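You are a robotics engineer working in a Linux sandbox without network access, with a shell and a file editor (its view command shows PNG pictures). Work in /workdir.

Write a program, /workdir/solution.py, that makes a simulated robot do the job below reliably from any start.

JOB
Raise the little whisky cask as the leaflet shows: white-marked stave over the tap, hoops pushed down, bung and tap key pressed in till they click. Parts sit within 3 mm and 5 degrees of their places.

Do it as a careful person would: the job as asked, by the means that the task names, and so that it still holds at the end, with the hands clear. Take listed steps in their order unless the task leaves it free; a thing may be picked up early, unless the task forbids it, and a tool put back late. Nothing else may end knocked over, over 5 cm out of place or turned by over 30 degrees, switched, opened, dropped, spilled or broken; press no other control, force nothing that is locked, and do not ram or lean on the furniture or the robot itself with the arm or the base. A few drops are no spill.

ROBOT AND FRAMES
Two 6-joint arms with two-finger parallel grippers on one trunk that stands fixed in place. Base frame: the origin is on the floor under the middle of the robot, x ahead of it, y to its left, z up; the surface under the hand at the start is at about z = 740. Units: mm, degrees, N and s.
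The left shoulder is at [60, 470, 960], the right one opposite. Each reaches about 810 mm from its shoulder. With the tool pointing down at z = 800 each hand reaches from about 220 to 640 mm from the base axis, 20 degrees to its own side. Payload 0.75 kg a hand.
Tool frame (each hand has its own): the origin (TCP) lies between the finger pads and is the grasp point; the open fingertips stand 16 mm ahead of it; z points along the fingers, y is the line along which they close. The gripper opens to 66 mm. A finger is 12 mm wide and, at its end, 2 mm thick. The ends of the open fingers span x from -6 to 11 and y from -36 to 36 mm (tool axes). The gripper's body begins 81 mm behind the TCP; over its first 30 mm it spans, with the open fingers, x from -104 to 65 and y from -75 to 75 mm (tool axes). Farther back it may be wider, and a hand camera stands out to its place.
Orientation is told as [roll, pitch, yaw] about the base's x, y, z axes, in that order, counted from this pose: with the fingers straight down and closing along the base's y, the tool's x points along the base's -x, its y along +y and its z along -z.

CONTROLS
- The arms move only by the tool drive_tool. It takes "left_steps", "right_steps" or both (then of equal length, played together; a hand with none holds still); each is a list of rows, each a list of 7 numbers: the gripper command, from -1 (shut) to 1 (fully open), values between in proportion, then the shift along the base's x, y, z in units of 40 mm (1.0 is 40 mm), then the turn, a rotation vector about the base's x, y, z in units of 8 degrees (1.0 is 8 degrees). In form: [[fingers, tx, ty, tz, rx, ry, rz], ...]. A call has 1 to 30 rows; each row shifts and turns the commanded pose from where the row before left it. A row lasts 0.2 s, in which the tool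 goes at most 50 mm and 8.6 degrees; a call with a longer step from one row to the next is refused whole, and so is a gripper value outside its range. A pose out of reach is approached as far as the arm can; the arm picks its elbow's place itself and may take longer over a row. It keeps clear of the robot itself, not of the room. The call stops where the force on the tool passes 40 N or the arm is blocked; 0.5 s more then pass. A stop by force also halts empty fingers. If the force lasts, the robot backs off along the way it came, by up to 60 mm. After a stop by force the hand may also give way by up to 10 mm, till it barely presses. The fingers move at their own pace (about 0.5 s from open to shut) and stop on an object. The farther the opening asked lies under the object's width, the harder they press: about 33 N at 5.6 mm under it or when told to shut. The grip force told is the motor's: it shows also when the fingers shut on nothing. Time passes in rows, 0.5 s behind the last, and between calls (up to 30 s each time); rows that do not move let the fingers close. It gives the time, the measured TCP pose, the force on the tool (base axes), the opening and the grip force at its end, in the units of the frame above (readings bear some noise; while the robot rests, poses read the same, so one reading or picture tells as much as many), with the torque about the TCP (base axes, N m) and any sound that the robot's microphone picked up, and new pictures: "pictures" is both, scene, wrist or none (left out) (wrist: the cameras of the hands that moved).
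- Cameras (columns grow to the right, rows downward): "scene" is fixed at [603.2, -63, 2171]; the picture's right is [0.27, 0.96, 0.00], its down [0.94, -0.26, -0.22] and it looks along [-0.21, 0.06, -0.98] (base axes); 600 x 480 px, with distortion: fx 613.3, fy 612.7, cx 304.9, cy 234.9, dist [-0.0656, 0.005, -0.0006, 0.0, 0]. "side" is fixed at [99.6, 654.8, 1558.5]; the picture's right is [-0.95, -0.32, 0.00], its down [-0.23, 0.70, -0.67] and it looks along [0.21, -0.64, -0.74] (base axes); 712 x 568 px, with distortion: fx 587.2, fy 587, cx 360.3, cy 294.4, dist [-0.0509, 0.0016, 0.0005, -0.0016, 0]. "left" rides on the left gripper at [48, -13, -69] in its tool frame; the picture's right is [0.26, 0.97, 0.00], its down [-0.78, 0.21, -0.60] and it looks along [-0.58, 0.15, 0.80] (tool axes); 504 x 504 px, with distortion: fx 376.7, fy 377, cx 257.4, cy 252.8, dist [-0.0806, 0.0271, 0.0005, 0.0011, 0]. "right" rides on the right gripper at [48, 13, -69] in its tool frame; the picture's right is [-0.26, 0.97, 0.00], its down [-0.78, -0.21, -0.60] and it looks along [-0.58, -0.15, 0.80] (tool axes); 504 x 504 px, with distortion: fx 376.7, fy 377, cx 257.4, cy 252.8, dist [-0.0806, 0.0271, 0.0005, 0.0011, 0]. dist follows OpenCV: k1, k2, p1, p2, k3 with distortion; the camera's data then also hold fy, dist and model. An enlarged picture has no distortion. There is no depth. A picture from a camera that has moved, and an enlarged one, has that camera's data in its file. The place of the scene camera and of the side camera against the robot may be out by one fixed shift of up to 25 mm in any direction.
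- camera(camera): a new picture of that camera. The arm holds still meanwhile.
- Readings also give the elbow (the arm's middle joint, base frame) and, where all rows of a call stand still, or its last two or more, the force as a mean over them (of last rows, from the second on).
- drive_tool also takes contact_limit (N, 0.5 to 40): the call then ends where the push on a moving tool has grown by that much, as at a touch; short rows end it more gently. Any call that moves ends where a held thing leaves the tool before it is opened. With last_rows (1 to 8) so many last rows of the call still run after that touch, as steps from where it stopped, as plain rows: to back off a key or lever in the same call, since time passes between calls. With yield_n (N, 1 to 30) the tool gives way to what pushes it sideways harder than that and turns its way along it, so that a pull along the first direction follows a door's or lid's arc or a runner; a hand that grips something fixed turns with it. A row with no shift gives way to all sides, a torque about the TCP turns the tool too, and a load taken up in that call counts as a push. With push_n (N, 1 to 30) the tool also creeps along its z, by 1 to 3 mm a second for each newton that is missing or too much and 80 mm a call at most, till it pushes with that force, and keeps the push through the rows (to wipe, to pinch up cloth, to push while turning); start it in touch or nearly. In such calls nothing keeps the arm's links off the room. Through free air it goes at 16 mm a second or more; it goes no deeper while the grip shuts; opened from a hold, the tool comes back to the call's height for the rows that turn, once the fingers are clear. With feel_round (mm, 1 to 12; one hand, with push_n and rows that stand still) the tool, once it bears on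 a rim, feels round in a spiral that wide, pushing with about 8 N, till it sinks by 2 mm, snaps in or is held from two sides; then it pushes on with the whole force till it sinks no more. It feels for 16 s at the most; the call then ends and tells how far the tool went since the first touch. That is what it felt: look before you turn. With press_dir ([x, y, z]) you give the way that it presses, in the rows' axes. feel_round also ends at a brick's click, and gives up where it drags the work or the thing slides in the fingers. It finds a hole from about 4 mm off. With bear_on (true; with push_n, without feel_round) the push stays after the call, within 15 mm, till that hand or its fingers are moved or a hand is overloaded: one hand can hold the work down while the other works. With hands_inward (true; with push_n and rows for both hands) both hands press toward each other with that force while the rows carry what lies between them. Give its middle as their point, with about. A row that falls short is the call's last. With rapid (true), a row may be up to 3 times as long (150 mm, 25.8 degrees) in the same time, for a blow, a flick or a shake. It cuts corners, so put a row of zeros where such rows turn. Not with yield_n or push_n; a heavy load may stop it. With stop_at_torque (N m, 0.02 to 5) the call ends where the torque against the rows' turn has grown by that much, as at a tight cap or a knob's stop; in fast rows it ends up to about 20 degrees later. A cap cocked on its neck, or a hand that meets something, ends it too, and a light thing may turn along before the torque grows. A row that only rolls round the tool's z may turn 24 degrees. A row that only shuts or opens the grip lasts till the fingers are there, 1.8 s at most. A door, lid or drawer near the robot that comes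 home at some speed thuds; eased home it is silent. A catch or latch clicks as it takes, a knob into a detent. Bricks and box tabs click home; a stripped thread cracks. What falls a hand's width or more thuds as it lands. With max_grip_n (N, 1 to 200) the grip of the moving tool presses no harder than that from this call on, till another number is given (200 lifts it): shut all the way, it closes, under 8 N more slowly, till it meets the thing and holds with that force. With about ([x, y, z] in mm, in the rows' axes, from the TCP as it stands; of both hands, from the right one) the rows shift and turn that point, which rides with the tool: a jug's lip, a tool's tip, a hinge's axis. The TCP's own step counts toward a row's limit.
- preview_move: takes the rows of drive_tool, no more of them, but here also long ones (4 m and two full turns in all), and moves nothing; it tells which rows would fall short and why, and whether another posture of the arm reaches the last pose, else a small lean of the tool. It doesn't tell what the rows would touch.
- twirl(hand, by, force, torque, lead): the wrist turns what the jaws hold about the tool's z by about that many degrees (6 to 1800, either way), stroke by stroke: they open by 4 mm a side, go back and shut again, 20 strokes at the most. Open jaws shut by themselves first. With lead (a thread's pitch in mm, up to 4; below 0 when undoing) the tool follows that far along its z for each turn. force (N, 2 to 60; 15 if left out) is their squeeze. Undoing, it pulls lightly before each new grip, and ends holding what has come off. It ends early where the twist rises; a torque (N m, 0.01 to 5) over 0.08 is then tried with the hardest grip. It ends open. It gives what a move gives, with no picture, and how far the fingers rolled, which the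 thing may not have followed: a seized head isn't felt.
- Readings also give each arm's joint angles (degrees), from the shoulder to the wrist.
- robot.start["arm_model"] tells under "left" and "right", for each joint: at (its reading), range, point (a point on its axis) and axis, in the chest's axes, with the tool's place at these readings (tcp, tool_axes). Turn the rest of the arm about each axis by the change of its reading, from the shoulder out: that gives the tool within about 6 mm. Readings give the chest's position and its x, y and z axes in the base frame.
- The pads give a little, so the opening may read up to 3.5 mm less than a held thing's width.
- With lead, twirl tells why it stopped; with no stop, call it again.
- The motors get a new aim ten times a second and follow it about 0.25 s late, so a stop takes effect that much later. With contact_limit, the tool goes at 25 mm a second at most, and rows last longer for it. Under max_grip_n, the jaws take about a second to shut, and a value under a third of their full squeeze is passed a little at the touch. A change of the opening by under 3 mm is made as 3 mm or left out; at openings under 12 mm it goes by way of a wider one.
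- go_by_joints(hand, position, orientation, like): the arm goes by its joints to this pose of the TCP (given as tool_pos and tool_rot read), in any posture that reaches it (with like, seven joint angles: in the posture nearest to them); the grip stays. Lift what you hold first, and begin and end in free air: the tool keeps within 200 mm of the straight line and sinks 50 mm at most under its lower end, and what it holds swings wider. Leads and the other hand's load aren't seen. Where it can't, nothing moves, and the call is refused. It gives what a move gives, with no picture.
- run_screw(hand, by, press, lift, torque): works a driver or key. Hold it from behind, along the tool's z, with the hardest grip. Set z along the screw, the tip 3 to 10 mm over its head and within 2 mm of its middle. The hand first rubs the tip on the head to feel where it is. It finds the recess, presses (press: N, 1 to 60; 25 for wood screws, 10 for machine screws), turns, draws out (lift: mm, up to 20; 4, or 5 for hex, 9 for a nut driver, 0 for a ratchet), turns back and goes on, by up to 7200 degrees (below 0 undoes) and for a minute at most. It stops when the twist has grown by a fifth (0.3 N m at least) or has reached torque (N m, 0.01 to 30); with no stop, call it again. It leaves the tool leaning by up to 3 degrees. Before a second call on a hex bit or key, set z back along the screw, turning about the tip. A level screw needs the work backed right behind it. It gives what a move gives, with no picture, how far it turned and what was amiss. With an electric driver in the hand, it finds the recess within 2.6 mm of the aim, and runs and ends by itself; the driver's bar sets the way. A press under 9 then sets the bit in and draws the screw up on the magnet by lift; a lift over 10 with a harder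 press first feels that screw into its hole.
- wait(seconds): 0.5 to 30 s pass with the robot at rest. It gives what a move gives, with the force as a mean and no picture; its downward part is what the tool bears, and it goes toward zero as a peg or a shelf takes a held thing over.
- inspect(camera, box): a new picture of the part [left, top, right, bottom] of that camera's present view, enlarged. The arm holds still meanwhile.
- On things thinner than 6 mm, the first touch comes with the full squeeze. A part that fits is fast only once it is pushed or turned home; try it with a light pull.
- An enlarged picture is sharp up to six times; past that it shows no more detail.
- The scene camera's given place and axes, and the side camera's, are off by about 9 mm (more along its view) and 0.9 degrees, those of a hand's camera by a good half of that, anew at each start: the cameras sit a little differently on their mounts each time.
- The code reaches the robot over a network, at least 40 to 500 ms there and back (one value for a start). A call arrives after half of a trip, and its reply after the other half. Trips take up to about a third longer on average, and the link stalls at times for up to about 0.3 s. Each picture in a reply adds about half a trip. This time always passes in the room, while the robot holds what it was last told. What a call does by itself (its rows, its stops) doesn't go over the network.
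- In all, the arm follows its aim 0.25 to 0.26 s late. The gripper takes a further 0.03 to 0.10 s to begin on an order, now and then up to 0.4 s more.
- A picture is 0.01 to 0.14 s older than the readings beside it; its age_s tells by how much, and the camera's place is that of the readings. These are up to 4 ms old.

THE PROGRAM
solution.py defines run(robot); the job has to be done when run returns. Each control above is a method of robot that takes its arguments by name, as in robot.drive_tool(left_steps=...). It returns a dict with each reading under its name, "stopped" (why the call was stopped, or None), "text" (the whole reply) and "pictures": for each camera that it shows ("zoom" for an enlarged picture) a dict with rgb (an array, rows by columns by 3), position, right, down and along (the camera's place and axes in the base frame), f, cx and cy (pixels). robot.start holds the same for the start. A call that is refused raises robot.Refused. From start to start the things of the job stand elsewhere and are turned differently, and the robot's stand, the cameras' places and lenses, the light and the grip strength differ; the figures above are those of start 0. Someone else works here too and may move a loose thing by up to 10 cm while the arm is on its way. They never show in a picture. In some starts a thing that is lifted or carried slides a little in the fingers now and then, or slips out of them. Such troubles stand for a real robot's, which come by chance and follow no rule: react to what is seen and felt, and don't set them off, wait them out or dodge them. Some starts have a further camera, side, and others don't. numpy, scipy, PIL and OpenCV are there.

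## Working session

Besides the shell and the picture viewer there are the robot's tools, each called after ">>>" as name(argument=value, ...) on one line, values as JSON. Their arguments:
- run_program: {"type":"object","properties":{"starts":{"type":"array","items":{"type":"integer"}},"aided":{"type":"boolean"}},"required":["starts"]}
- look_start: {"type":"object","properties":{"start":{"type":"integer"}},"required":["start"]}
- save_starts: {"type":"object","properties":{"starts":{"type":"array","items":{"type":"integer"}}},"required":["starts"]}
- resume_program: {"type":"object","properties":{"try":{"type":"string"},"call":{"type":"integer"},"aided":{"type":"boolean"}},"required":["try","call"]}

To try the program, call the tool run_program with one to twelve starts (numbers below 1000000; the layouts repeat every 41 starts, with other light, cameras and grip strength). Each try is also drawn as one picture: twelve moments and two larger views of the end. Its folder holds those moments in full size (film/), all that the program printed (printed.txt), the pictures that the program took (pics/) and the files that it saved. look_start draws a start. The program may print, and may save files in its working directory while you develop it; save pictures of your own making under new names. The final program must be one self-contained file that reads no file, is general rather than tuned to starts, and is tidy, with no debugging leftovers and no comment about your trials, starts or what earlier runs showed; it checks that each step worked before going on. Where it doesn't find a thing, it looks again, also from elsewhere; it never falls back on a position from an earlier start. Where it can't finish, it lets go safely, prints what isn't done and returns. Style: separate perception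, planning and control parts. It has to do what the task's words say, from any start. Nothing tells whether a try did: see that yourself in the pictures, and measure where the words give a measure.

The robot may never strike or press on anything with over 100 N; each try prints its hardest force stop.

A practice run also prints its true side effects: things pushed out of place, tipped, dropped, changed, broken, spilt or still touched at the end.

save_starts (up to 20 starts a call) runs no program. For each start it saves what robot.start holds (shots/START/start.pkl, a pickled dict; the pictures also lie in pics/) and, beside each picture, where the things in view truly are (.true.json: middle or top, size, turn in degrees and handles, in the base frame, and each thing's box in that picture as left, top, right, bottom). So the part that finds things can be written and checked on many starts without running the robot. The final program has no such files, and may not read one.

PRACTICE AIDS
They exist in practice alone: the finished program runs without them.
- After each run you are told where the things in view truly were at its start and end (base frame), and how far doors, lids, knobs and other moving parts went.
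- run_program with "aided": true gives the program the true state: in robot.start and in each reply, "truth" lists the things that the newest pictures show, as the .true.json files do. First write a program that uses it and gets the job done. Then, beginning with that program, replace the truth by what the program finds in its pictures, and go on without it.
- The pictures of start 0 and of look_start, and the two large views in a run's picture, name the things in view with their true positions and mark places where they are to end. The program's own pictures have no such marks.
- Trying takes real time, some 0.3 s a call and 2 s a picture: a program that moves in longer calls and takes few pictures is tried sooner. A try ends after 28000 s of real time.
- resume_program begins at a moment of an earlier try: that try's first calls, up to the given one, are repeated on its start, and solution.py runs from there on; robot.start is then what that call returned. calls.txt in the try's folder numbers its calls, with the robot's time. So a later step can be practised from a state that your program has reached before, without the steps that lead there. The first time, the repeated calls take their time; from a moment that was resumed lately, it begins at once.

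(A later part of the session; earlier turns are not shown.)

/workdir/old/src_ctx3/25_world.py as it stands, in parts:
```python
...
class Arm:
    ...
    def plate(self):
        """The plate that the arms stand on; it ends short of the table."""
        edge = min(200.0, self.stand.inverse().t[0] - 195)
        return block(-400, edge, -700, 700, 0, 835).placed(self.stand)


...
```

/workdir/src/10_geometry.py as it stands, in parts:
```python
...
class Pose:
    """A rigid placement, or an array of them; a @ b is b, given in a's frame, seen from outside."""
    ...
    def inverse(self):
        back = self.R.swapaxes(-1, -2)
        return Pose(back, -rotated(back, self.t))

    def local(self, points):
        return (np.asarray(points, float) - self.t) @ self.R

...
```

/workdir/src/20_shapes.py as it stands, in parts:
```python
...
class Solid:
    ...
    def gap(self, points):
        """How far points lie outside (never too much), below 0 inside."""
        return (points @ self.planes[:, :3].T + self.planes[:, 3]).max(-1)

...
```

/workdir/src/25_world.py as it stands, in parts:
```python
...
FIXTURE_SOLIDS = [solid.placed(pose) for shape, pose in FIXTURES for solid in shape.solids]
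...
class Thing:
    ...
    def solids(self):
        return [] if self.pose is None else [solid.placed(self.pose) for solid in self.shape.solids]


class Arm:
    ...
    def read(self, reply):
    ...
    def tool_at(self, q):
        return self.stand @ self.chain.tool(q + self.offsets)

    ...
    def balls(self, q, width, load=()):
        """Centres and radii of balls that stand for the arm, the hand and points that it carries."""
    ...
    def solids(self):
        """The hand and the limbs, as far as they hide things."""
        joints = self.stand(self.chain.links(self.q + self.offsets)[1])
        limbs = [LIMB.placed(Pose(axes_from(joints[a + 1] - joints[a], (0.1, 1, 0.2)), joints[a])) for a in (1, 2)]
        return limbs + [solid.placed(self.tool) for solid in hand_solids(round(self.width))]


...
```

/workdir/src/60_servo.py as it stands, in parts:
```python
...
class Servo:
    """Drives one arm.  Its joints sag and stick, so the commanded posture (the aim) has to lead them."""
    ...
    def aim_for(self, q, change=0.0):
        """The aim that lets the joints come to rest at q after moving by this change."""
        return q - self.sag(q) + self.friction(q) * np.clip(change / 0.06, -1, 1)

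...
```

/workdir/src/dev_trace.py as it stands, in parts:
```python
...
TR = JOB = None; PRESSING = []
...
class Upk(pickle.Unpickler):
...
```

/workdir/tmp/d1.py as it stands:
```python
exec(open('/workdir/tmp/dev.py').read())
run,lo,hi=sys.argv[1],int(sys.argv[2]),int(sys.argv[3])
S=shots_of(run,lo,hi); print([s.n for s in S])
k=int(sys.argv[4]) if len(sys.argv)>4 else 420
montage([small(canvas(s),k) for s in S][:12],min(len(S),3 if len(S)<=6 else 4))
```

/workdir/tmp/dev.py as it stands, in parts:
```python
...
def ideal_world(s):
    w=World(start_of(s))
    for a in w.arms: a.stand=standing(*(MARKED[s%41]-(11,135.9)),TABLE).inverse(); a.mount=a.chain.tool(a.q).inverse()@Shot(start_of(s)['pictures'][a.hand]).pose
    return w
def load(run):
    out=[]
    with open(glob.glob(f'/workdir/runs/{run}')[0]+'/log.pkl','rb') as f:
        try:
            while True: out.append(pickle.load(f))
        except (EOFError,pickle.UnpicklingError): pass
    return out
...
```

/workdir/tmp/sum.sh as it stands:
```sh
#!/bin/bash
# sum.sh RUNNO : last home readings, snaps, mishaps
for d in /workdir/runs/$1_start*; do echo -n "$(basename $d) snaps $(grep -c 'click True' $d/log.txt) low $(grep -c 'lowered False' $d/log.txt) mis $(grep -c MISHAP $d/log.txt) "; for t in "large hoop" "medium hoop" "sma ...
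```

>>> run_program(starts=[40,44,45,46,47,48,49,50,51,52,53,58])

```text
start 40: the program ran to its end; ended at 1651 s after 898 calls; force stops 0; side effects: none; picture: runs/024_start40/film.png
truly, at the start (base frame, mm): marked tap stave middle [411.0, 180.0, 815.0], turned 0.0 degrees; oak stave middle [475.0, 365.0, 815.0], turned 0.0 degrees; oak stave middle [475.0, 328.0, 815.0], turned 0.0 degrees; oak stave middle [475.0, 291.0, 815.0], turned 0.0 degrees; oak stave middle [475.0, 254.0, 815.0], turned 0.0 degrees; oak stave middle [475.0, 217.0, 815.0], turned 0.0 degrees; oak stave middle [475.0, 180.0, 815.0], turned 0.0 degrees; oak stave middle [411.0, 365.0, 815.0], turned 0.0 degrees; oak stave middle [411.0, 328.0, 815.0], turned 0.0 degrees; oak stave middle [411.0, 291.0, 815.0], turned 0.0 degrees; oak stave middle [411.0, 254.0, 815.0], turned 0.0 degrees; oak stave middle [411.0, 217.0, 815.0], turned 0.0 degrees; large hoop middle [577.0, -192.0, 747.0], turned 42.0 degrees; medium hoop middle [577.0, 65.0, 747.0], turned 76.0 degrees; small hoop middle [298.0, 344.0, 747.0], turned 117.0 degrees; cask lid middle [320.0, 189.0, 757.0], turned 89.0 degrees
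truly, at the end (base frame, mm): marked tap stave middle [345.0, 45.0, 872.0], turned -90.0 degrees; oak stave middle [352.0, 73.0, 872.0], turned -120.0 degrees; oak stave middle [373.0, 93.0, 872.0], turned -150.0 degrees; oak stave middle [456.0, 45.0, 872.0], turned 90.0 degrees; oak stave middle [448.0, 73.0, 872.0], turned 120.0 degrees; oak stave middle [428.0, 93.0, 872.0], turned 150.0 degrees; oak stave middle [401.0, 101.0, 872.0], turned 180.0 degrees; oak stave middle [373.0, -3.0, 872.0], turned -30.0 degrees; oak stave middle [428.0, -3.0, 872.0], turned 30.0 degrees; oak stave middle [448.0, 18.0, 872.0], turned 60.0 degrees; oak stave middle [401.0, -10.0, 872.0], turned 0.0 degrees; oak stave middle [352.0, 18.0, 872.0], turned -60.0 degrees; large hoop middle [400.0, 45.0, 844.0], turned 24.0 degrees; medium hoop middle [400.0, 45.0, 884.0], turned 79.0 degrees; small hoop middle [400.0, 45.0, 922.0], turned -5.0 degrees; cask lid middle [401.0, 45.0, 951.0], turned -90.0 degrees
Trying again: stopped in row 7 (left hand): the held thing left the tool; the commanded pose is now the measured one
calls 898 sim 1651.1 real 1781

start 44: the program ran to its end; ended at 1782 s after 908 calls; force stops 0; side effects: none; picture: runs/024_start44/film.png
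truly, at the start (base frame, mm): marked tap stave middle [411.0, 280.0, 815.0], turned 0.0 degrees; oak stave middle [475.0, 465.0, 815.0], turned 0.0 degrees; oak stave middle [475.0, 428.0, 815.0], turned 0.0 degrees; oak stave middle [475.0, 391.0, 815.0], turned 0.0 degrees; oak stave middle [475.0, 354.0, 815.0], turned 0.0 degrees; oak stave middle [475.0, 317.0, 815.0], turned 0.0 degrees; oak stave middle [475.0, 280.0, 815.0], turned 0.0 degrees; oak stave middle [411.0, 465.0, 815.0], turned 0.0 degrees; oak stave middle [411.0, 428.0, 815.0], turned 0.0 degrees; oak stave middle [411.0, 391.0, 815.0], turned 0.0 degrees; oak stave middle [411.0, 354.0, 815.0], turned 0.0 degrees; oak stave middle [411.0, 317.0, 815.0], turned 0.0 degrees; large hoop middle [347.0, -19.0, 747.0], turned -94.0 degrees; medium hoop middle [550.0, -62.0, 747.0], turned 115.0 degrees; small hoop middle [301.0, 430.0, 747.0], turned 91.0 degrees; cask lid middle [288.0, 293.0, 757.0], turned 83.0 degrees
truly, at the end (base frame, mm): marked tap stave middle [345.0, 145.0, 872.0], turned -90.0 degrees; oak stave middle [456.0, 145.0, 872.0], turned 90.0 degrees; oak stave middle [352.0, 173.0, 872.0], turned -120.0 degrees; oak stave middle [400.0, 200.0, 872.0], turned 180.0 degrees; oak stave middle [448.0, 118.0, 872.0], turned 60.0 degrees; oak stave middle [428.0, 97.0, 872.0], turned 30.0 degrees; oak stave middle [427.0, 193.0, 872.0], turned 150.0 degrees; oak stave middle [448.0, 173.0, 872.0], turned 120.0 degrees; oak stave middle [372.0, 193.0, 872.0], turned -150.0 degrees; oak stave middle [400.0, 90.0, 872.0], turned 0.0 degrees; oak stave middle [372.0, 97.0, 872.0], turned -30.0 degrees; oak stave middle [352.0, 117.0, 872.0], turned -60.0 degrees; large hoop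 middle [400.0, 145.0, 844.0], turned 148.0 degrees; medium hoop middle [400.0, 145.0, 884.0], turned 122.0 degrees; small hoop middle [400.0, 145.0, 923.0], turned -171.0 degrees; cask lid middle [401.0, 145.0, 951.0], turned 128.0 degrees
Trying again: left hand out of reach, approached as far as the arm can
Trying again: left hand out of reach, approached as far as the arm can
Trying again: left hand out of reach, approached as far as the arm can
calls 908 sim 1781.6 real 1809

start 45: the program ran to its end; ended at 1448 s after 767 calls; force stops 0; side effects: none; picture: runs/024_start45/film.png
truly, at the start (base frame, mm): marked tap stave middle [361.0, 230.0, 815.0], turned 0.0 degrees; oak stave middle [425.0, 415.0, 815.0], turned 0.0 degrees; oak stave middle [425.0, 378.0, 815.0], turned 0.0 degrees; oak stave middle [425.0, 341.0, 815.0], turned 0.0 degrees; oak stave middle [425.0, 304.0, 815.0], turned 0.0 degrees; oak stave middle [425.0, 267.0, 815.0], turned 0.0 degrees; oak stave middle [425.0, 230.0, 815.0], turned 0.0 degrees; oak stave middle [361.0, 415.0, 815.0], turned 0.0 degrees; oak stave middle [361.0, 378.0, 815.0], turned 0.0 degrees; oak stave middle [361.0, 341.0, 815.0], turned 0.0 degrees; oak stave middle [361.0, 304.0, 815.0], turned 0.0 degrees; oak stave middle [361.0, 267.0, 815.0], turned 0.0 degrees; large hoop middle [271.0, -90.0, 747.0], turned 85.0 degrees; medium hoop middle [466.0, -130.0, 747.0], turned -33.0 degrees; small hoop middle [248.0, 400.0, 747.0], turned 94.0 degrees; cask lid middle [264.0, 239.0, 757.0], turned 94.0 degrees
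truly, at the end (base frame, mm): marked tap stave middle [295.0, 95.0, 872.0], turned -90.0 degrees; oak stave middle [324.0, 144.0, 872.0], turned -150.0 degrees; oak stave middle [302.0, 122.0, 872.0], turned -120.0 degrees; oak stave middle [398.0, 68.0, 872.0], turned 60.0 degrees; oak stave middle [406.0, 95.0, 872.0], turned 90.0 degrees; oak stave middle [398.0, 123.0, 872.0], turned 120.0 degrees; oak stave middle [378.0, 143.0, 872.0], turned 150.0 degrees; oak stave middle [351.0, 150.0, 872.0], turned 180.0 degrees; oak stave middle [378.0, 47.0, 872.0], turned 30.0 degrees; oak stave middle [302.0, 67.0, 872.0], turned -60.0 degrees; oak stave middle [350.0, 40.0, 872.0], turned 0.0 degrees; large hoop middle [350.0, 95.0, 844.0], turned -30.0 degrees; medium hoop middle [350.0, 95.0, 884.0], turned 40.0 degrees; small hoop middle [350.0, 95.0, 922.0], turned -38.0 degrees; cask lid middle [351.0, 95.0, 951.0], turned 125.0 degrees; bung middle [351.0, 95.0, 969.0], turned 140.0 degrees
calls 767 sim 1448.2 real 1531

start 46: the program ran to its end; ended at 1467 s after 781 calls; force stops 0; side effects: none; picture: runs/024_start46/film.png
truly, at the start (base frame, mm): marked tap stave middle [411.0, 330.0, 815.0], turned 0.0 degrees; oak stave middle [475.0, 515.0, 815.0], turned 0.0 degrees; oak stave middle [475.0, 478.0, 815.0], turned 0.0 degrees; oak stave middle [475.0, 441.0, 815.0], turned 0.0 degrees; oak stave middle [475.0, 404.0, 815.0], turned 0.0 degrees; oak stave middle [475.0, 367.0, 815.0], turned 0.0 degrees; oak stave middle [475.0, 330.0, 815.0], turned 0.0 degrees; oak stave middle [411.0, 515.0, 815.0], turned 0.0 degrees; oak stave middle [411.0, 478.0, 815.0], turned 0.0 degrees; oak stave middle [411.0, 441.0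, 815.0], turned 0.0 degrees; oak stave middle [411.0, 404.0, 815.0], turned 0.0 degrees; oak stave middle [411.0, 367.0, 815.0], turned 0.0 degrees; large hoop middle [297.0, 4.0, 747.0], turned 84.0 degrees; medium hoop middle [475.0, 12.0, 747.0], turned 54.0 degrees; small hoop middle [275.0, 496.0, 747.0], turned 89.0 degrees; cask lid middle [288.0, 344.0, 757.0], turned 88.0 degrees
truly, at the end (base frame, mm): marked tap stave middle [345.0, 195.0, 872.0], turned -90.0 degrees; oak stave middle [372.0, 243.0, 872.0], turned -150.0 degrees; oak stave middle [352.0, 222.0, 872.0], turned -120.0 degrees; oak stave middle [400.0, 250.0, 872.0], turned 180.0 degrees; oak stave middle [448.0, 167.0, 872.0], turned 60.0 degrees; oak stave middle [400.0, 140.0, 872.0], turned 0.0 degrees; oak stave middle [372.0, 147.0, 872.0], turned -30.0 degrees; oak stave middle [427.0, 243.0, 872.0], turned 150.0 degrees; oak stave middle [448.0, 222.0, 872.0], turned 120.0 degrees; oak stave middle [455.0, 195.0, 872.0], turned 90.0 degrees; oak stave middle [428.0, 147.0, 872.0], turned 30.0 degrees; oak stave middle [352.0, 168.0, 872.0], turned -60.0 degrees; large hoop middle [400.0, 195.0, 844.0], turned 2.0 degrees; medium hoop middle [400.0, 195.0, 884.0], turned 97.0 degrees; small hoop middle [400.0, 195.0, 922.0], turned 32.0 degrees; cask lid middle [400.0, 194.0, 951.0], turned 8.0 degrees
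calls 781 sim 1467.3 real 1585

start 47: the program ran to its end; ended at 1660 s after 890 calls; force stops 0; side effects: none; picture: runs/024_start47/film.png
truly, at the start (base frame, mm): marked tap stave middle [411.0, 181.0, 815.0], turned 0.0 degrees; oak stave middle [475.0, 366.0, 815.0], turned 0.0 degrees; oak stave middle [475.0, 329.0, 815.0], turned 0.0 degrees; oak stave middle [475.0, 292.0, 815.0], turned 0.0 degrees; oak stave middle [475.0, 255.0, 815.0], turned 0.0 degrees; oak stave middle [475.0, 218.0, 815.0], turned 0.0 degrees; oak stave middle [475.0, 181.0, 815.0], turned 0.0 degrees; oak stave middle [411.0, 366.0, 815.0], turned 0.0 degrees; oak stave middle [411.0, 329.0, 815.0], turned 0.0 degrees; oak stave middle [411.0, 292.0, 815.0], turned 0.0 degrees; oak stave middle [411.0, 255.0, 815.0], turned 0.0 degrees; oak stave middle [411.0, 218.0, 815.0], turned 0.0 degrees; large hoop middle [301.0, -158.0, 747.0], turned 86.0 degrees; medium hoop middle [567.0, -88.0, 747.0], turned 87.0 degrees; small hoop middle [289.0, 326.0, 747.0], turned 96.0 degrees; cask lid middle [556.0, 92.0, 757.0], turned 85.0 degrees
truly, at the end (base frame, mm): marked tap stave middle [345.0, 45.0, 872.0], turned -90.0 degrees; oak stave middle [352.0, 73.0, 872.0], turned -120.0 degrees; oak stave middle [372.0, 93.0, 872.0], turned -150.0 degrees; oak stave middle [455.0, 45.0, 872.0], turned 90.0 degrees; oak stave middle [448.0, 73.0, 872.0], turned 120.0 degrees; oak stave middle [428.0, 93.0, 872.0], turned 150.0 degrees; oak stave middle [400.0, 100.0, 872.0], turned 180.0 degrees; oak stave middle [352.0, 17.0, 872.0], turned -60.0 degrees; oak stave middle [428.0, -3.0, 872.0], turned 30.0 degrees; oak stave middle [448.0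, 17.0, 872.0], turned 60.0 degrees; oak stave middle [400.0, -10.0, 872.0], turned 0.0 degrees; oak stave middle [372.0, -3.0, 872.0], turned -30.0 degrees; large hoop middle [400.0, 45.0, 844.0], turned -98.0 degrees; medium hoop middle [400.0, 45.0, 883.0], turned 89.0 degrees; small hoop middle [400.0, 45.0, 922.0], turned -48.0 degrees; cask lid middle [399.0, 46.0, 951.0], turned 136.0 degrees
calls 890 sim 1660.0 real 1732

start 48: the program ran to its end; ended at 1639 s after 849 calls; force stops 0; side effects: none; picture: runs/024_start48/film.png
truly, at the start (base frame, mm): marked tap stave middle [461.0, 131.0, 815.0], turned 0.0 degrees; oak stave middle [525.0, 316.0, 815.0], turned 0.0 degrees; oak stave middle [525.0, 279.0, 815.0], turned 0.0 degrees; oak stave middle [525.0, 242.0, 815.0], turned 0.0 degrees; oak stave middle [525.0, 205.0, 815.0], turned 0.0 degrees; oak stave middle [525.0, 168.0, 815.0], turned 0.0 degrees; oak stave middle [525.0, 131.0, 815.0], turned 0.0 degrees; oak stave middle [461.0, 316.0, 815.0], turned 0.0 degrees; oak stave middle [461.0, 279.0, 815.0], turned 0.0 degrees; oak stave middle [461.0, 242.0, 815.0], turned 0.0 degrees; oak stave middle [461.0, 205.0, 815.0], turned 0.0 degrees; oak stave middle [461.0, 168.0, 815.0], turned 0.0 degrees; large hoop middle [341.0, -190.0, 747.0], turned 95.0 degrees; medium hoop middle [521.0, -173.0, 747.0], turned 101.0 degrees; small hoop middle [331.0, 307.0, 747.0], turned -100.0 degrees; cask lid middle [327.0, 148.0, 757.0], turned 95.0 degrees
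truly, at the end (base frame, mm): marked tap stave middle [395.0, -5.0, 872.0], turned -90.0 degrees; oak stave middle [450.0, -60.0, 872.0], turned 0.0 degrees; oak stave middle [450.0, 51.0, 872.0], turned -180.0 degrees; oak stave middle [478.0, 43.0, 872.0], turned 150.0 degrees; oak stave middle [422.0, -53.0, 872.0], turned -30.0 degrees; oak stave middle [402.0, -32.0, 872.0], turned -60.0 degrees; oak stave middle [402.0, 23.0, 872.0], turned -120.0 degrees; oak stave middle [422.0, 43.0, 872.0], turned -150.0 degrees; oak stave middle [505.0, -5.0, 872.0], turned 90.0 degrees; oak stave middle [498.0, -32.0, 872.0], turned 60.0 degrees; oak stave middle [478.0, -53.0, 872.0], turned 30.0 degrees; oak stave middle [498.0, 23.0, 872.0], turned 120.0 degrees; large hoop middle [450.0, -4.0, 843.0], turned 20.0 degrees; medium hoop middle [450.0, -5.0, 882.0], turned 128.0 degrees; small hoop middle [450.0, -5.0, 921.0], turned 55.0 degrees; cask lid middle [451.0, -4.0, 951.0], turned 36.0 degrees
Trying again: stopped in row 6 (right hand): the held thing left the tool; the commanded pose is now the measured one
calls 849 sim 1639.4 real 1798

start 49: the program ran to its end; ended at 1702 s after 956 calls; force stops 0; side effects: none; picture: runs/024_start49/film.png
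truly, at the start (base frame, mm): marked tap stave middle [411.0, 330.0, 815.0], turned 0.0 degrees; oak stave middle [475.0, 515.0, 815.0], turned 0.0 degrees; oak stave middle [475.0, 478.0, 815.0], turned 0.0 degrees; oak stave middle [475.0, 441.0, 815.0], turned 0.0 degrees; oak stave middle [475.0, 404.0, 815.0], turned 0.0 degrees; oak stave middle [475.0, 367.0, 815.0], turned 0.0 degrees; oak stave middle [475.0, 330.0, 815.0], turned 0.0 degrees; oak stave middle [411.0, 515.0, 815.0], turned 0.0 degrees; oak stave middle [411.0, 478.0, 815.0], turned 0.0 degrees; oak stave middle [411.0, 441.0, 815.0], turned 0.0 degrees; oak stave middle [411.0, 404.0, 815.0], turned 0.0 degrees; oak stave middle [411.0, 367.0, 815.0], turned 0.0 degrees; large hoop middle [305.0, 30.0, 747.0], turned 90.0 degrees; medium hoop middle [521.0, -31.0, 747.0], turned 79.0 degrees; small hoop middle [294.0, 482.0, 747.0], turned 93.0 degrees; cask lid middle [273.0, 337.0, 757.0], turned 94.0 degrees
truly, at the end (base frame, mm): marked tap stave middle [345.0, 195.0, 872.0], turned -90.0 degrees; oak stave middle [455.0, 195.0, 872.0], turned 90.0 degrees; oak stave middle [448.0, 223.0, 872.0], turned 120.0 degrees; oak stave middle [353.0, 224.0, 872.0], turned -120.0 degrees; oak stave middle [428.0, 243.0, 872.0], turned 150.0 degrees; oak stave middle [400.0, 140.0, 872.0], turned 0.0 degrees; oak stave middle [372.0, 147.0, 872.0], turned -30.0 degrees; oak stave middle [448.0, 167.0, 872.0], turned 60.0 degrees; oak stave middle [400.0, 251.0, 872.0], turned 180.0 degrees; oak stave middle [373.0, 243.0, 872.0], turned -150.0 degrees; oak stave middle [428.0, 147.0, 872.0], turned 30.0 degrees; oak stave middle [352.0, 168.0, 872.0], turned -60.0 degrees; large hoop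 middle [400.0, 195.0, 843.0], turned 64.0 degrees; medium hoop middle [400.0, 195.0, 883.0], turned 124.0 degrees; small hoop middle [400.0, 195.0, 922.0], turned -64.0 degrees; cask lid middle [400.0, 195.0, 951.0], turned 13.0 degrees
Trying again: stopped in row 7 (left hand): the held thing left the tool; the commanded pose is now the measured one
calls 956 sim 1702.4 real 1801

start 50: the program ran to its end; ended at 1539 s after 810 calls; force stops 0; side effects: none; picture: runs/024_start50/film.png
truly, at the start (base frame, mm): marked tap stave middle [411.0, 130.0, 815.0], turned 0.0 degrees; oak stave middle [475.0, 315.0, 815.0], turned 0.0 degrees; oak stave middle [475.0, 278.0, 815.0], turned 0.0 degrees; oak stave middle [475.0, 241.0, 815.0], turned 0.0 degrees; oak stave middle [475.0, 204.0, 815.0], turned 0.0 degrees; oak stave middle [475.0, 167.0, 815.0], turned 0.0 degrees; oak stave middle [475.0, 130.0, 815.0], turned 0.0 degrees; oak stave middle [411.0, 315.0, 815.0], turned 0.0 degrees; oak stave middle [411.0, 278.0, 815.0], turned 0.0 degrees; oak stave middle [411.0, 241.0, 815.0], turned 0.0 degrees; oak stave middle [411.0, 204.0, 815.0], turned 0.0 degrees; oak stave middle [411.0, 167.0, 815.0], turned 0.0 degrees; large hoop middle [289.0, -194.0, 747.0], turned -3.0 degrees; medium hoop middle [472.0, -183.0, 747.0], turned 113.0 degrees; small hoop middle [278.0, 311.0, 747.0], turned 5.0 degrees; cask lid middle [281.0, 138.0, 757.0], turned 87.0 degrees
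truly, at the end (base frame, mm): marked tap stave middle [345.0, -5.0, 872.0], turned -90.0 degrees; oak stave middle [352.0, -33.0, 872.0], turned -60.0 degrees; oak stave middle [373.0, 43.0, 872.0], turned -150.0 degrees; oak stave middle [448.0, 22.0, 872.0], turned 120.0 degrees; oak stave middle [428.0, 43.0, 872.0], turned 150.0 degrees; oak stave middle [400.0, 50.0, 872.0], turned 180.0 degrees; oak stave middle [352.0, 23.0, 872.0], turned -120.0 degrees; oak stave middle [428.0, -53.0, 872.0], turned 30.0 degrees; oak stave middle [448.0, -33.0, 872.0], turned 60.0 degrees; oak stave middle [400.0, -61.0, 872.0], turned 0.0 degrees; oak stave middle [373.0, -53.0, 872.0], turned -30.0 degrees; oak stave middle [455.0, -5.0, 872.0], turned 90.0 degrees; large hoop middle [400.0, -5.0, 843.0], turned -81.0 degrees; medium hoop middle [400.0, -5.0, 884.0], turned -174.0 degrees; small hoop middle [400.0, -5.0, 923.0], turned 173.0 degrees; cask lid middle [400.0, -5.0, 951.0], turned -15.0 degrees
calls 810 sim 1538.8 real 1638

start 51: the program ran to its end; ended at 1914 s after 955 calls; force stops 0; side effects: none; picture: runs/024_start51/film.png
truly, at the start (base frame, mm): marked tap stave middle [511.0, 231.0, 815.0], turned 0.0 degrees; oak stave middle [575.0, 416.0, 815.0], turned 0.0 degrees; oak stave middle [575.0, 379.0, 815.0], turned 0.0 degrees; oak stave middle [575.0, 342.0, 815.0], turned 0.0 degrees; oak stave middle [575.0, 305.0, 815.0], turned 0.0 degrees; oak stave middle [575.0, 268.0, 815.0], turned 0.0 degrees; oak stave middle [575.0, 231.0, 815.0], turned 0.0 degrees; oak stave middle [511.0, 416.0, 815.0], turned 0.0 degrees; oak stave middle [511.0, 379.0, 815.0], turned 0.0 degrees; oak stave middle [511.0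, 342.0, 815.0], turned 0.0 degrees; oak stave middle [511.0, 305.0, 815.0], turned 0.0 degrees; oak stave middle [511.0, 268.0, 815.0], turned 0.0 degrees; large hoop middle [396.0, -98.0, 747.0], turned 76.0 degrees; medium hoop middle [624.0, -90.0, 747.0], turned 136.0 degrees; small hoop middle [418.0, 406.0, 747.0], turned 88.0 degrees; cask lid middle [385.0, 241.0, 757.0], turned 95.0 degrees
truly, at the end (base frame, mm): marked tap stave middle [445.0, 95.0, 872.0], turned -90.0 degrees; oak stave middle [472.0, 143.0, 872.0], turned -150.0 degrees; oak stave middle [500.0, 150.0, 872.0], turned -180.0 degrees; oak stave middle [500.0, 40.0, 872.0], turned 0.0 degrees; oak stave middle [528.0, 143.0, 872.0], turned 150.0 degrees; oak stave middle [472.0, 47.0, 872.0], turned -30.0 degrees; oak stave middle [452.0, 68.0, 872.0], turned -60.0 degrees; oak stave middle [452.0, 123.0, 872.0], turned -120.0 degrees; oak stave middle [548.0, 123.0, 872.0], turned 120.0 degrees; oak stave middle [548.0, 67.0, 872.0], turned 60.0 degrees; oak stave middle [528.0, 47.0, 872.0], turned 30.0 degrees; oak stave middle [555.0, 95.0, 872.0], turned 90.0 degrees; large hoop middle [500.0, 95.0, 843.0], turned 32.0 degrees; medium hoop middle [500.0, 95.0, 883.0], turned 164.0 degrees; small hoop middle [500.0, 95.0, 922.0], turned -154.0 degrees; cask lid middle [500.0, 95.0, 951.0], turned -106.0 degrees
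calls 955 sim 1913.7 real 1998

start 52: the program ran to its end; ended at 2291 s after 1265 calls; force stops 0; side effects: none; picture: runs/024_start52/film.png
truly, at the start (base frame, mm): marked tap stave middle [411.0, 230.0, 815.0], turned 0.0 degrees; oak stave middle [475.0, 415.0, 815.0], turned 0.0 degrees; oak stave middle [475.0, 378.0, 815.0], turned 0.0 degrees; oak stave middle [475.0, 341.0, 815.0], turned 0.0 degrees; oak stave middle [475.0, 304.0, 815.0], turned 0.0 degrees; oak stave middle [475.0, 267.0, 815.0], turned 0.0 degrees; oak stave middle [475.0, 230.0, 815.0], turned 0.0 degrees; oak stave middle [411.0, 415.0, 815.0], turned 0.0 degrees; oak stave middle [411.0, 378.0, 815.0], turned 0.0 degrees; oak stave middle [411.0, 341.0, 815.0], turned 0.0 degrees; oak stave middle [411.0, 304.0, 815.0], turned 0.0 degrees; oak stave middle [411.0, 267.0, 815.0], turned 0.0 degrees; large hoop middle [346.0, -79.0, 747.0], turned 102.0 degrees; medium hoop middle [532.0, -85.0, 747.0], turned 145.0 degrees; small hoop middle [295.0, 405.0, 747.0], turned 89.0 degrees; cask lid middle [280.0, 242.0, 757.0], turned 98.0 degrees
truly, at the end (base frame, mm): marked tap stave middle [345.0, 96.0, 872.0], turned -90.0 degrees; oak stave middle [352.0, 124.0, 872.0], turned -120.0 degrees; oak stave middle [400.0, 151.0, 872.0], turned 180.0 degrees; oak stave middle [448.0, 68.0, 872.0], turned 60.0 degrees; oak stave middle [455.0, 95.0, 872.0], turned 90.0 degrees; oak stave middle [448.0, 123.0, 872.0], turned 120.0 degrees; oak stave middle [428.0, 143.0, 872.0], turned 150.0 degrees; oak stave middle [373.0, 144.0, 872.0], turned -150.0 degrees; oak stave middle [428.0, 47.0, 872.0], turned 30.0 degrees; oak stave middle [352.0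, 68.0, 872.0], turned -60.0 degrees; oak stave middle [372.0, 47.0, 872.0], turned -30.0 degrees; oak stave middle [400.0, 40.0, 872.0], turned 0.0 degrees; large hoop middle [400.0, 95.0, 844.0], turned 9.0 degrees; medium hoop middle [400.0, 96.0, 884.0], turned 149.0 degrees; small hoop middle [400.0, 95.0, 923.0], turned -174.0 degrees; cask lid middle [401.0, 95.0, 951.0], turned 30.0 degrees
Trying again: the lid is no longer where it was
Stopped, as the tap key does not go home. Not done: pressing in the tap key.
calls 1265 sim 2290.8 real 3104

start 53: the program ran to its end; ended at 1442 s after 771 calls; force stops 0; side effects: none; picture: runs/024_start53/film.png
truly, at the start (base frame, mm): marked tap stave middle [361.0, 230.0, 815.0], turned 0.0 degrees; oak stave middle [425.0, 415.0, 815.0], turned 0.0 degrees; oak stave middle [425.0, 378.0, 815.0], turned 0.0 degrees; oak stave middle [425.0, 341.0, 815.0], turned 0.0 degrees; oak stave middle [425.0, 304.0, 815.0], turned 0.0 degrees; oak stave middle [425.0, 267.0, 815.0], turned 0.0 degrees; oak stave middle [425.0, 230.0, 815.0], turned 0.0 degrees; oak stave middle [361.0, 415.0, 815.0], turned 0.0 degrees; oak stave middle [361.0, 378.0, 815.0], turned 0.0 degrees; oak stave middle [361.0, 341.0, 815.0], turned 0.0 degrees; oak stave middle [361.0, 304.0, 815.0], turned 0.0 degrees; oak stave middle [361.0, 267.0, 815.0], turned 0.0 degrees; large hoop middle [255.0, -70.0, 747.0], turned 90.0 degrees; medium hoop middle [453.0, -64.0, 747.0], turned 3.0 degrees; small hoop middle [255.0, 399.0, 747.0], turned 91.0 degrees; cask lid middle [257.0, 244.0, 757.0], turned 95.0 degrees
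truly, at the end (base frame, mm): marked tap stave middle [295.0, 95.0, 872.0], turned -90.0 degrees; oak stave middle [406.0, 95.0, 872.0], turned 90.0 degrees; oak stave middle [398.0, 122.0, 872.0], turned 120.0 degrees; oak stave middle [398.0, 67.0, 872.0], turned 60.0 degrees; oak stave middle [302.0, 123.0, 872.0], turned -120.0 degrees; oak stave middle [322.0, 143.0, 872.0], turned -150.0 degrees; oak stave middle [350.0, 150.0, 872.0], turned 180.0 degrees; oak stave middle [378.0, 143.0, 872.0], turned 150.0 degrees; oak stave middle [378.0, 47.0, 872.0], turned 29.0 degrees; oak stave middle [302.0, 67.0, 872.0], turned -60.0 degrees; oak stave middle [323.0, 47.0, 872.0], turned -30.0 degrees; oak stave middle [350.0, 39.0, 872.0], turned 0.0 degrees; large hoop middle [350.0, 95.0, 844.0], turned -5.0 degrees; medium hoop middle [350.0, 95.0, 882.0], turned 13.0 degrees; small hoop middle [350.0, 95.0, 923.0], turned -96.0 degrees; cask lid middle [351.0, 95.0, 951.0], turned 127.0 degrees
calls 771 sim 1441.8 real 1611

start 58: the program ran to its end; ended at 1775 s after 816 calls; force stops 0; side effects: none; picture: runs/024_start58/film.png
truly, at the start (base frame, mm): marked tap stave middle [361.0, 181.0, 815.0], turned 0.0 degrees; oak stave middle [425.0, 366.0, 815.0], turned 0.0 degrees; oak stave middle [425.0, 329.0, 815.0], turned 0.0 degrees; oak stave middle [425.0, 292.0, 815.0], turned 0.0 degrees; oak stave middle [425.0, 255.0, 815.0], turned 0.0 degrees; oak stave middle [425.0, 218.0, 815.0], turned 0.0 degrees; oak stave middle [425.0, 181.0, 815.0], turned 0.0 degrees; oak stave middle [361.0, 366.0, 815.0], turned 0.0 degrees; oak stave middle [361.0, 329.0, 815.0], turned 0.0 degrees; oak stave middle [361.0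, 292.0, 815.0], turned 0.0 degrees; oak stave middle [361.0, 255.0, 815.0], turned 0.0 degrees; oak stave middle [361.0, 218.0, 815.0], turned 0.0 degrees; large hoop middle [266.0, -143.0, 747.0], turned 101.0 degrees; medium hoop middle [441.0, -145.0, 747.0], turned 177.0 degrees; small hoop middle [224.0, 362.0, 747.0], turned 87.0 degrees; cask lid middle [250.0, 188.0, 757.0], turned 91.0 degrees
truly, at the end (base frame, mm): marked tap stave middle [295.0, 45.0, 872.0], turned -90.0 degrees; oak stave middle [302.0, 73.0, 872.0], turned -120.0 degrees; oak stave middle [322.0, 93.0, 872.0], turned -150.0 degrees; oak stave middle [406.0, 45.0, 872.0], turned 90.0 degrees; oak stave middle [398.0, 73.0, 872.0], turned 120.0 degrees; oak stave middle [378.0, 93.0, 872.0], turned 150.0 degrees; oak stave middle [350.0, 101.0, 872.0], turned -180.0 degrees; oak stave middle [398.0, 17.0, 872.0], turned 60.0 degrees; oak stave middle [302.0, 17.0, 872.0], turned -60.0 degrees; oak stave middle [378.0, -3.0, 872.0], turned 30.0 degrees; oak stave middle [350.0, -10.0, 872.0], turned 0.0 degrees; oak stave middle [322.0, -3.0, 872.0], turned -30.0 degrees; large hoop middle [350.0, 45.0, 843.0], turned -8.0 degrees; medium hoop middle [351.0, 45.0, 883.0], turned 169.0 degrees; small hoop middle [350.0, 46.0, 924.0], turned 175.0 degrees; cask lid middle [350.0, 45.0, 951.0], turned 112.0 degrees
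Stopped, as the tap key is out of reach. Not done: pressing in the tap key.
calls 816 sim 1775.0 real 1777
```

```bash
cd /workdir; tmp/sum.sh 024 | cut -c10-; cat tmp/d7.out; awk '/before pressing in the tap key/{f=1} f' runs/024_start52/log.txt | grep -v "look\|travel\|   line\|settle" | head -48 | awk '{$2="";print}' | sed 's/, /,/g; s/ c 1.00//' | cut -c1-120
```

```text
40 snaps 2 low 1 mis 1 [1.4,-1.1,2.0] [1.1,-3.2,0.6] [-0.4,-0.9,-1.2] [0.5,-0.4,0.1] [0.2,0.3,-0.2] [0.7,-0.7,-0.1,-1.0] 
44 snaps 2 low 0 mis 3 [1.0,-2.5,-1.2] [0.8,-0.0,2.7] [0.4,0.8,-2.0] [0.5,-0.1,0.0] [-0.5,-0.2,0.1] [1.2,0.2,-2.3,0.6] 
45 snaps 2 low 1 mis 0 [1.0,-2.2,-1.5] [0.9,0.6,-1.6] [-0.0,-1.2,0.5] [0.6,-0.1,0.3] [0.2,-0.4,-0.1] [0.9,0.7,-0.7,-1.2] 
46 snaps 2 low 0 mis 0 [1.4,2.5,-0.6] [1.1,2.5,-0.5] [0.2,-0.3,1.0] [0.5,-0.3,0.1] [-0.6,-0.7,0.0] [0.9,-1.1,-1.4,0.1] 
47 snaps 2 low 0 mis 0 [1.4,-0.7,2.9] [-0.2,1.4,1.2] [0.3,-0.5,-3.0] [0.5,-0.4,0.3] [0.4,-0.8,-0.3] [0.6,1.0,-1.4,-0.7] 
48 snaps 2 low 2 mis 1 [0.3,2.2,1.8] [-0.1,1.9,0.2] [-1.4,2.1,0.7] [0.5,0.1,-0.1] [-0.4,0.6,0.1] [0.7,-1.2,-0.4,-0.7] 
49 snaps 2 low 4 mis 1 [1.0,-0.7,-2.8] [0.4,-0.8,-1.3] [-0.3,-2.4,-2.2] [0.8,-0.0,-0.0] [-0.1,0.0,0.1] [1.1,0.6,-0.6,1.7] 
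50 snaps 2 low 0 mis 0 [0.5,-1.3,0.9] [1.2,2.2,-2.1] [1.3,-0.3,-0.3] [0.6,-0.1,-0.1] [0.4,0.2,0.0] [0.4,-1.0,-1.3,0.7] 
51 snaps 2 low 0 mis 0 [0.8,0.3,0.8] [0.7,-1.3,-1.8] [-0.2,0.2,-0.2] [0.4,-0.2,-0.1] [-0.3,0.2,0.2] [0.2,-0.2,-1.2,-0.1] 
52 snaps 1 low 0 mis 4 [1.1,0.6,-1.6] [1.1,2.2,1.3] [0.6,0.7,-1.9] [0.5,-0.1,0.0] [-0.0,0.1,-0.5] [0.3,-0.2,0.2,1.2] 
53 snaps 2 low 2 mis 0 [1.4,0.2,0.1] [-0.5,0.5,-0.3] [0.9,-2.1,-1.6] [0.3,-0.2,0.2] [0.7,0.6,0.0] [0.8,-0.4,-0.9,0.5] 
58 snaps 1 low 0 mis 3 [1.0,0.7,-1.2] [0.3,0.3,-2.8] [1.3,-1.2,0.7] [0.6,-0.3,0.1] [0.3,-0.2,0.1]  813 1759.2  at_rest tap key 2 sup 0.71  
9 [-340.   475.9  220. ]
  200 ..224644............. | 44466642............. | 
  175 ...26642............. | 5665662.............. | 
  150 ..124644............. | 66566642............. | 
  125  .24   22............ |  566   2............. | 
  100  1       ............ |  2       ............ | 
   75           ........... |           ........... | 
   50           ....... ... |           ....... ... | 
   25            .....   .. |            .....   .. | 
    0            .....   .. |            .....   .. | 
  -25            .....   .. |            .....   .. | 
  -50 .         ......   .. | 2         ......   .. | 
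  -75 .         ......   .. | .         ......   .. | 
 -100 ..       ............ | ..       ............ | 
 -125 ...1   .............. | ....   .............. | 
 -150 ....122.............. | ....12............... | 
 -175 ....11............... | ....11............... | 
845  CHECKPOINT before pressing in the tap key
847  TAKE right tap key grip 12 slant 38 [117.9,-368.2,12.5] yaw -136 tilt 103
849  at_rest tap key 1 sup 0.86 n 92 c 0.92 [117.8,-368.5,12.6] yaw -136 tilt 103
859  shut 37.0
866  in_fingers 2 sup 0.78 n 147 [0.1,-2.5,-0.4,-4.7,-0.3,-0.1]
870  lowered True [-0.1,0.0,-0.4,0.5,-0.3,-0.1]
877  at_rest tap key 2 sup 0.81 n 121 home[-0.0,0.2,9.9,1.4,-0.9,0.4]
877  TAKE left tap key grip 84 slant 14 home[-0.0,0.2,9.9,1.4,-0.9,0.4]
882  at_rest tap key 1 sup 0.86 n 57 home[0.1,0.2,10.9,0.8,-1.2,1.2]
885  shut 37.0
886  PRESS [-0.0,-0.0,-30.0] at [-87.1,-0.1,119.1] r 87.1 15.9
887  pressing [310.5,96.9,866.1] F [3.5,-4.2,5.8] w 37.0
888  pressing [310.7,97.0,864.2] F [1.6,-3.8,13.9] w 37.0
889  pressing [310.4,96.9,862.2] F [2.2,-3.5,18.5] w 37.0
890  pressing [310.4,96.9,861.9] F [0.4,-2.0,25.2] w 37.0
891  pressing [310.5,96.9,861.1] F [0.1,-0.6,29.0] w 37.0
892  pressing [310.5,96.9,861.0] F [0.3,-1.8,28.0] w 37.0
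893  pressing [310.3,97.0,861.2] F [0.2,-1.3,3.6] w 37.0
893  pressed to [-87.3,-0.2,111.7] r 87.3 click False
900  at_rest tap key 2 sup 0.72 n 109 home[0.1,-0.1,2.3,-0.6,-1.3,0.3]
900  TAKE left tap key grip 84 slant 16 home[0.1,-0.1,2.3,-0.6,-1.3,0.3]
902  at_rest tap key 1 sup 0.89 n 56 home[-0.3,-0.3,2.4,-1.1,-1.0,0.5]
906  TEXT heard: snap
906  shut 37.0
906  PRESS [-0.0,-0.0,-34.0] at [-87.5,-0.9,110.6] r 87.5 7.4
907  pressing [309.9,96.4,858.9] F [0.3,-2.1,9.3] w 37.0
908  pressing [310.0,96.4,858.7] F [0.3,0.5,16.7] w 37.0
909  pressing [310.0,96.5,858.5] F [-0.7,1.6,20.5] w 37.0
910  pressing [310.0,96.9,858.2] F [-0.6,1.9,24.7] w 37.0
911  pressing [310.1,97.1,857.8] F [1.4,-2.0,31.0] w 37.0
912  pressing [310.0,97.2,857.4] F [0.4,-0.4,28.7] w 37.0
913  pressing [309.9,97.3,857.0] F [-0.4,1.9,31.8] w 37.0
914  pressing [309.9,97.3,855.9] F [0.5,-1.2,32.2] w 37.2
915  pressing [309.7,97.6,853.8] F [0.5,0.4,32.0] w 37.0
916  pressing [309.8,97.7,852.5] F [0.5,0.0,32.7] w 37.0
917  pressing [309.7,97.7,852.7] F [-0.8,1.2,3.9] w 37.0
917  pressed to [-87.8,0.5,103.5] r 87.9 click False
925  at_rest tap key 2 sup 0.78 n 92 home[-0.4,0.0,0.2,-0.2,0.1,1.7]
925  TAKE left tap key grip 84 slant 15 home[-0.4,0.0,0.2,-0.2,0.1,1.7]
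928  at_rest tap key 1 sup 0.84 n 45 home[-0.2,-0.4,0.1,-0.5,-0.3,1.5]
931  shut 37.0
932  PRESS [-0.0,-0.0,-36.0] at [-86.9,-0.4,108.3] r 86.9 5.1
933  pressing [310.7,97.1,857.5] F [-0.1,0.8,8.2] w 37.0
934  pressing [310.8,97.1,857.4] F [-0.5,0.9,12.3] w 37.0
935  pressing [310.8,97.1,857.3] F [0.3,-0.8,17.8] w 37.0
936  pressing [310.8,97.2,857.2] F [0.9,-0.4,20.1] w 37.0
937  pressing [310.7,97.4,857.2] F [-0.6,0.5,24.0] w 37.0
938  pressing [310.7,97.6,857.0] F [0.4,0.5,26.6] w 37.0
```

```bash
cd /workdir && grep LEAFLET runs/02[0-4]_start{17,58}/log.txt; awk '/before pressing in the tap key/{f=1} f' runs/024_start58/log.txt | grep -v "look\|   line\|settle" | head -8 | cut -c1-120; grep "TEXT.*reach" runs/024_start44/log.txt | cut -c1-190;  grep -B12 "TEXT.*reach" runs/024_start44/log.txt | grep "TAKE\|travel" | cut -c1-120; timeout 100 python3 tmp/d1.py 024_start58 809 814 504
```

```text
runs/021_start17/log.txt:  23   56.3 LEAFLET [200.0, 8.0, 0.0]
runs/023_start17/log.txt:  25   63.0 LEAFLET None
runs/024_start58/log.txt:  23   56.6 LEAFLET [200.0, 40.0, 0.0]
 748 1572.5 CHECKPOINT before pressing in the tap key
 749 1578.2    travel left err [0.6, -0.6, 1.0] q [-32, 38, 83, -48, 42, -143]
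 752 1588.2    travel right err [-2.0, -0.2, -2.9] q [34, 38, 84, 51, 49, 10]
 753 1588.2  at_rest tap key 2 sup 0.68 n 179 c 0.62 BAD [127.8, -48.5, 12.4] yaw -150 tilt 103 
 754 1594.6    travel right err [0.4, 0.5, -0.5] q [38, 47, 57, 28, 59, 146]
 756 1600.6    travel left err [0.4, 0.6, -2.2] q [-30, 20, 108, -66, 42, -21]
 757 1600.6  at_rest tap key 2 sup 0.76 n 168 c 0.81 [128.2, -48.3, 12.5] yaw -150 tilt 103 
 757 1600.6 MISHAP the tap key is out of reach
 802 1560.5 TEXT left hand out of reach, approached as far as the arm can: row 6 (row 6: the arm would meet the robot's body; short by 6.0 mm and 0.0 degrees)
 814 1580.2 TEXT left hand out of reach, approached as far as the arm can: row 3 (row 3: the arm would meet the robot's body; short by 3.0 mm and 0.0 degrees)
 826 1600.7 TEXT left hand out of reach, approached as far as the arm can: row 6 (row 6: the arm would meet the robot's body; short by 10.0 mm and 0.0 degrees)
 793 1544.2    travel right err [0.7, 0.3, -0.7] q [0, -40, 110, 0, 85, 0]
 794 1548.4    travel left err [0.2, 0.3, -1.1] q [-66, 41, 74, -13, 50, -111]
 796 1552.3    travel left err [-0.3, -1.3, 1.0] q [-56, 31, 73, -26, 59, -142]
 798 1553.9    travel right err [0.7, 0.1, -0.6] q [0, -40, 110, 0, 85, 0]
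 798 1553.9 TAKE left tap key grip 12 slant 38 [-143.1, -237.1, 12.5] yaw 180 tilt 103
 799 1557.5    travel left err [0.7, 0.1, -1.3] q [-64, 34, 99, -53, 19, -104]
 806 1567.6    travel left err [0.8, 0.1, -1.1] q [-66, 41, 75, -12, 50, -111]
 808 1571.9    travel left err [-0.2, -0.9, -0.2] q [-56, 31, 74, -26, 59, -142]
 810 1573.7    travel right err [0.5, 0.1, -0.5] q [0, -40, 110, 0, 85, 0]
 810 1573.7 TAKE left tap key grip 18 slant 47 [-142.9, -237.0, 12.5] yaw -180 tilt 103
 811 1577.8    travel left err [0.0, 0.5, 0.2] q [-62, 34, 105, -96, 20, -61]
 818 1588.3    travel left err [-0.6, -0.1, -0.6] q [-66, 41, 75, -12, 50, -112]
 820 1592.5    travel left err [-0.7, -0.8, 0.3] q [-56, 31, 74, -26, 59, -142]
 822 1594.2    travel right err [0.5, 0.0, -0.5] q [0, -40, 110, 0, 85, 0]
 822 1594.2 TAKE left tap key grip 12 slant 38 [-142.9, -237.0, 12.6] yaw -180 tilt 103
 823 1597.7    travel left err [0.6, 0.0, 0.5] q [-64, 34, 99, -52, 19, -105]
[809, 811, 813]
```

View /workdir/tmp/a.png

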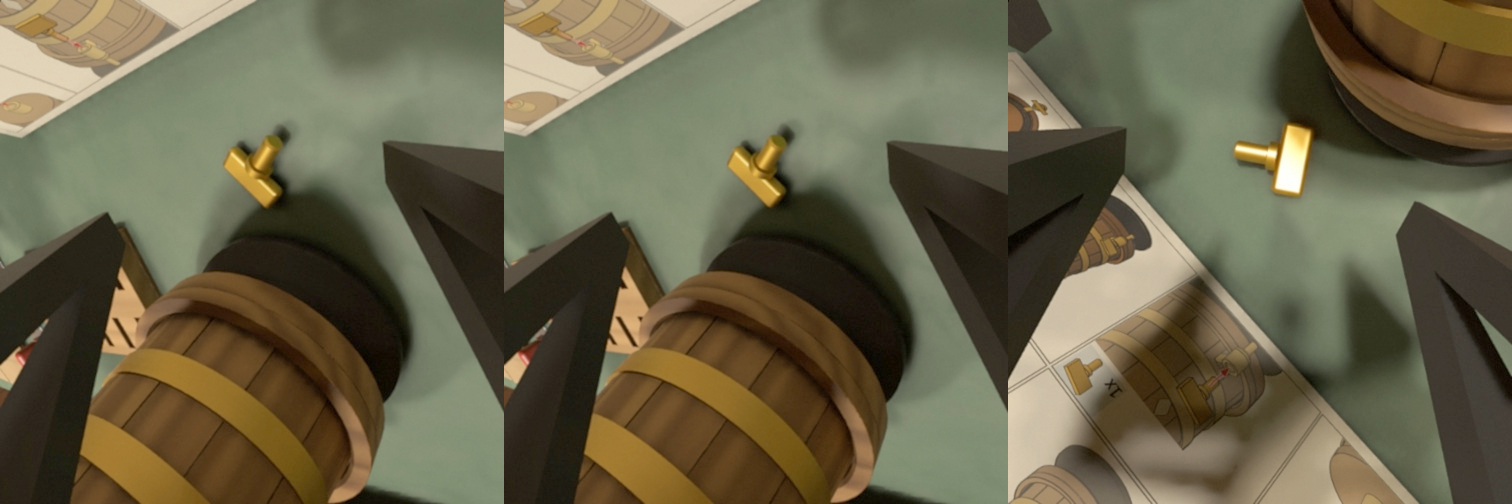

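```bash
cd /workdir && cat > tmp/d3.py <<'E'
exec(open('/workdir/tmp/dev.py').read())
exec(open('/workdir/src/dev_trace.py').read().split('class Pk')[1].split('def ck_name')[0].join(['class Pk',''])); TR=None
class Steps(list): pass
def job_of(run): return Upk(open(max(glob.glob(run+'/ck_*'),key=os.path.getmtime),'rb')).load()
if __name__=='__main__':
 for run in sorted(glob.glob('/workdir/runs/02[0-4]_start*')):
    if not os.path.exists(run+'/log.txt'): continue
    ns=[int(l.split()[0]) for l in open(run+'/log.txt') if 'TEXT' in l and "robot's body" in l]
    if not ns: continue
    s=int(run.split('start')[1]); w=ideal_world(s); L=load(os.path.basename(run))
    for j,(k,n,d) in enumerate(L):
        if k=='call' and n in ns:
            arm=w.arms[0 if 'left_steps' in d['args'] else 1]; arm.read(d['reply']); plate=w.solids()[len(FIXTURE_SOLIDS)]; sv=Servo(None,w,arm)
            sh=[x for kk,_,x in L[:j] if kk=='shot' and x['hand']==arm.hand][-1]; err=Pose(*sh['tool'])@arm.tool_at(sh['q']).inverse()
            out=[]
            for q,e in ((arm.q,Pose()),(sv.aim_for(arm.q),Pose()),(arm.q,err)):
                c,r=arm.balls(q,arm.width); g=plate.gap(e(c))-r; i=g.argmin(); out.append((float(g[i].round(1)),int(i)))
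            print(run[-12:],n,arm.hand,'read,aim,true',out,arm.stand.local(c[i]).round())
E
timeout 200 python3 tmp/d3.py
```

```text
/023_start17 446 left read,aim,true [(3.6, 5), (18.7, 5), (8.0, 5)] [189. -63. 859.]
/023_start23 941 right read,aim,true [(-3.7, 5), (-0.5, 0), (0.1, 0)] [ 197. -109.  844.]
/023_start23 944 right read,aim,true [(-4.5, 5), (-0.8, 0), (-0.3, 0)] [ 196. -111.  844.]
/024_start44 802 left read,aim,true [(-2.9, 4), (-0.1, 4), (1.5, 4)] [196.  16. 844.]
/024_start44 814 left read,aim,true [(-4.1, 4), (4.9, 4), (1.7, 4)] [195.  36. 850.]
/024_start44 826 left read,aim,true [(-3.0, 4), (5.0, 4), (1.3, 4)] [196.  19. 850.]
```

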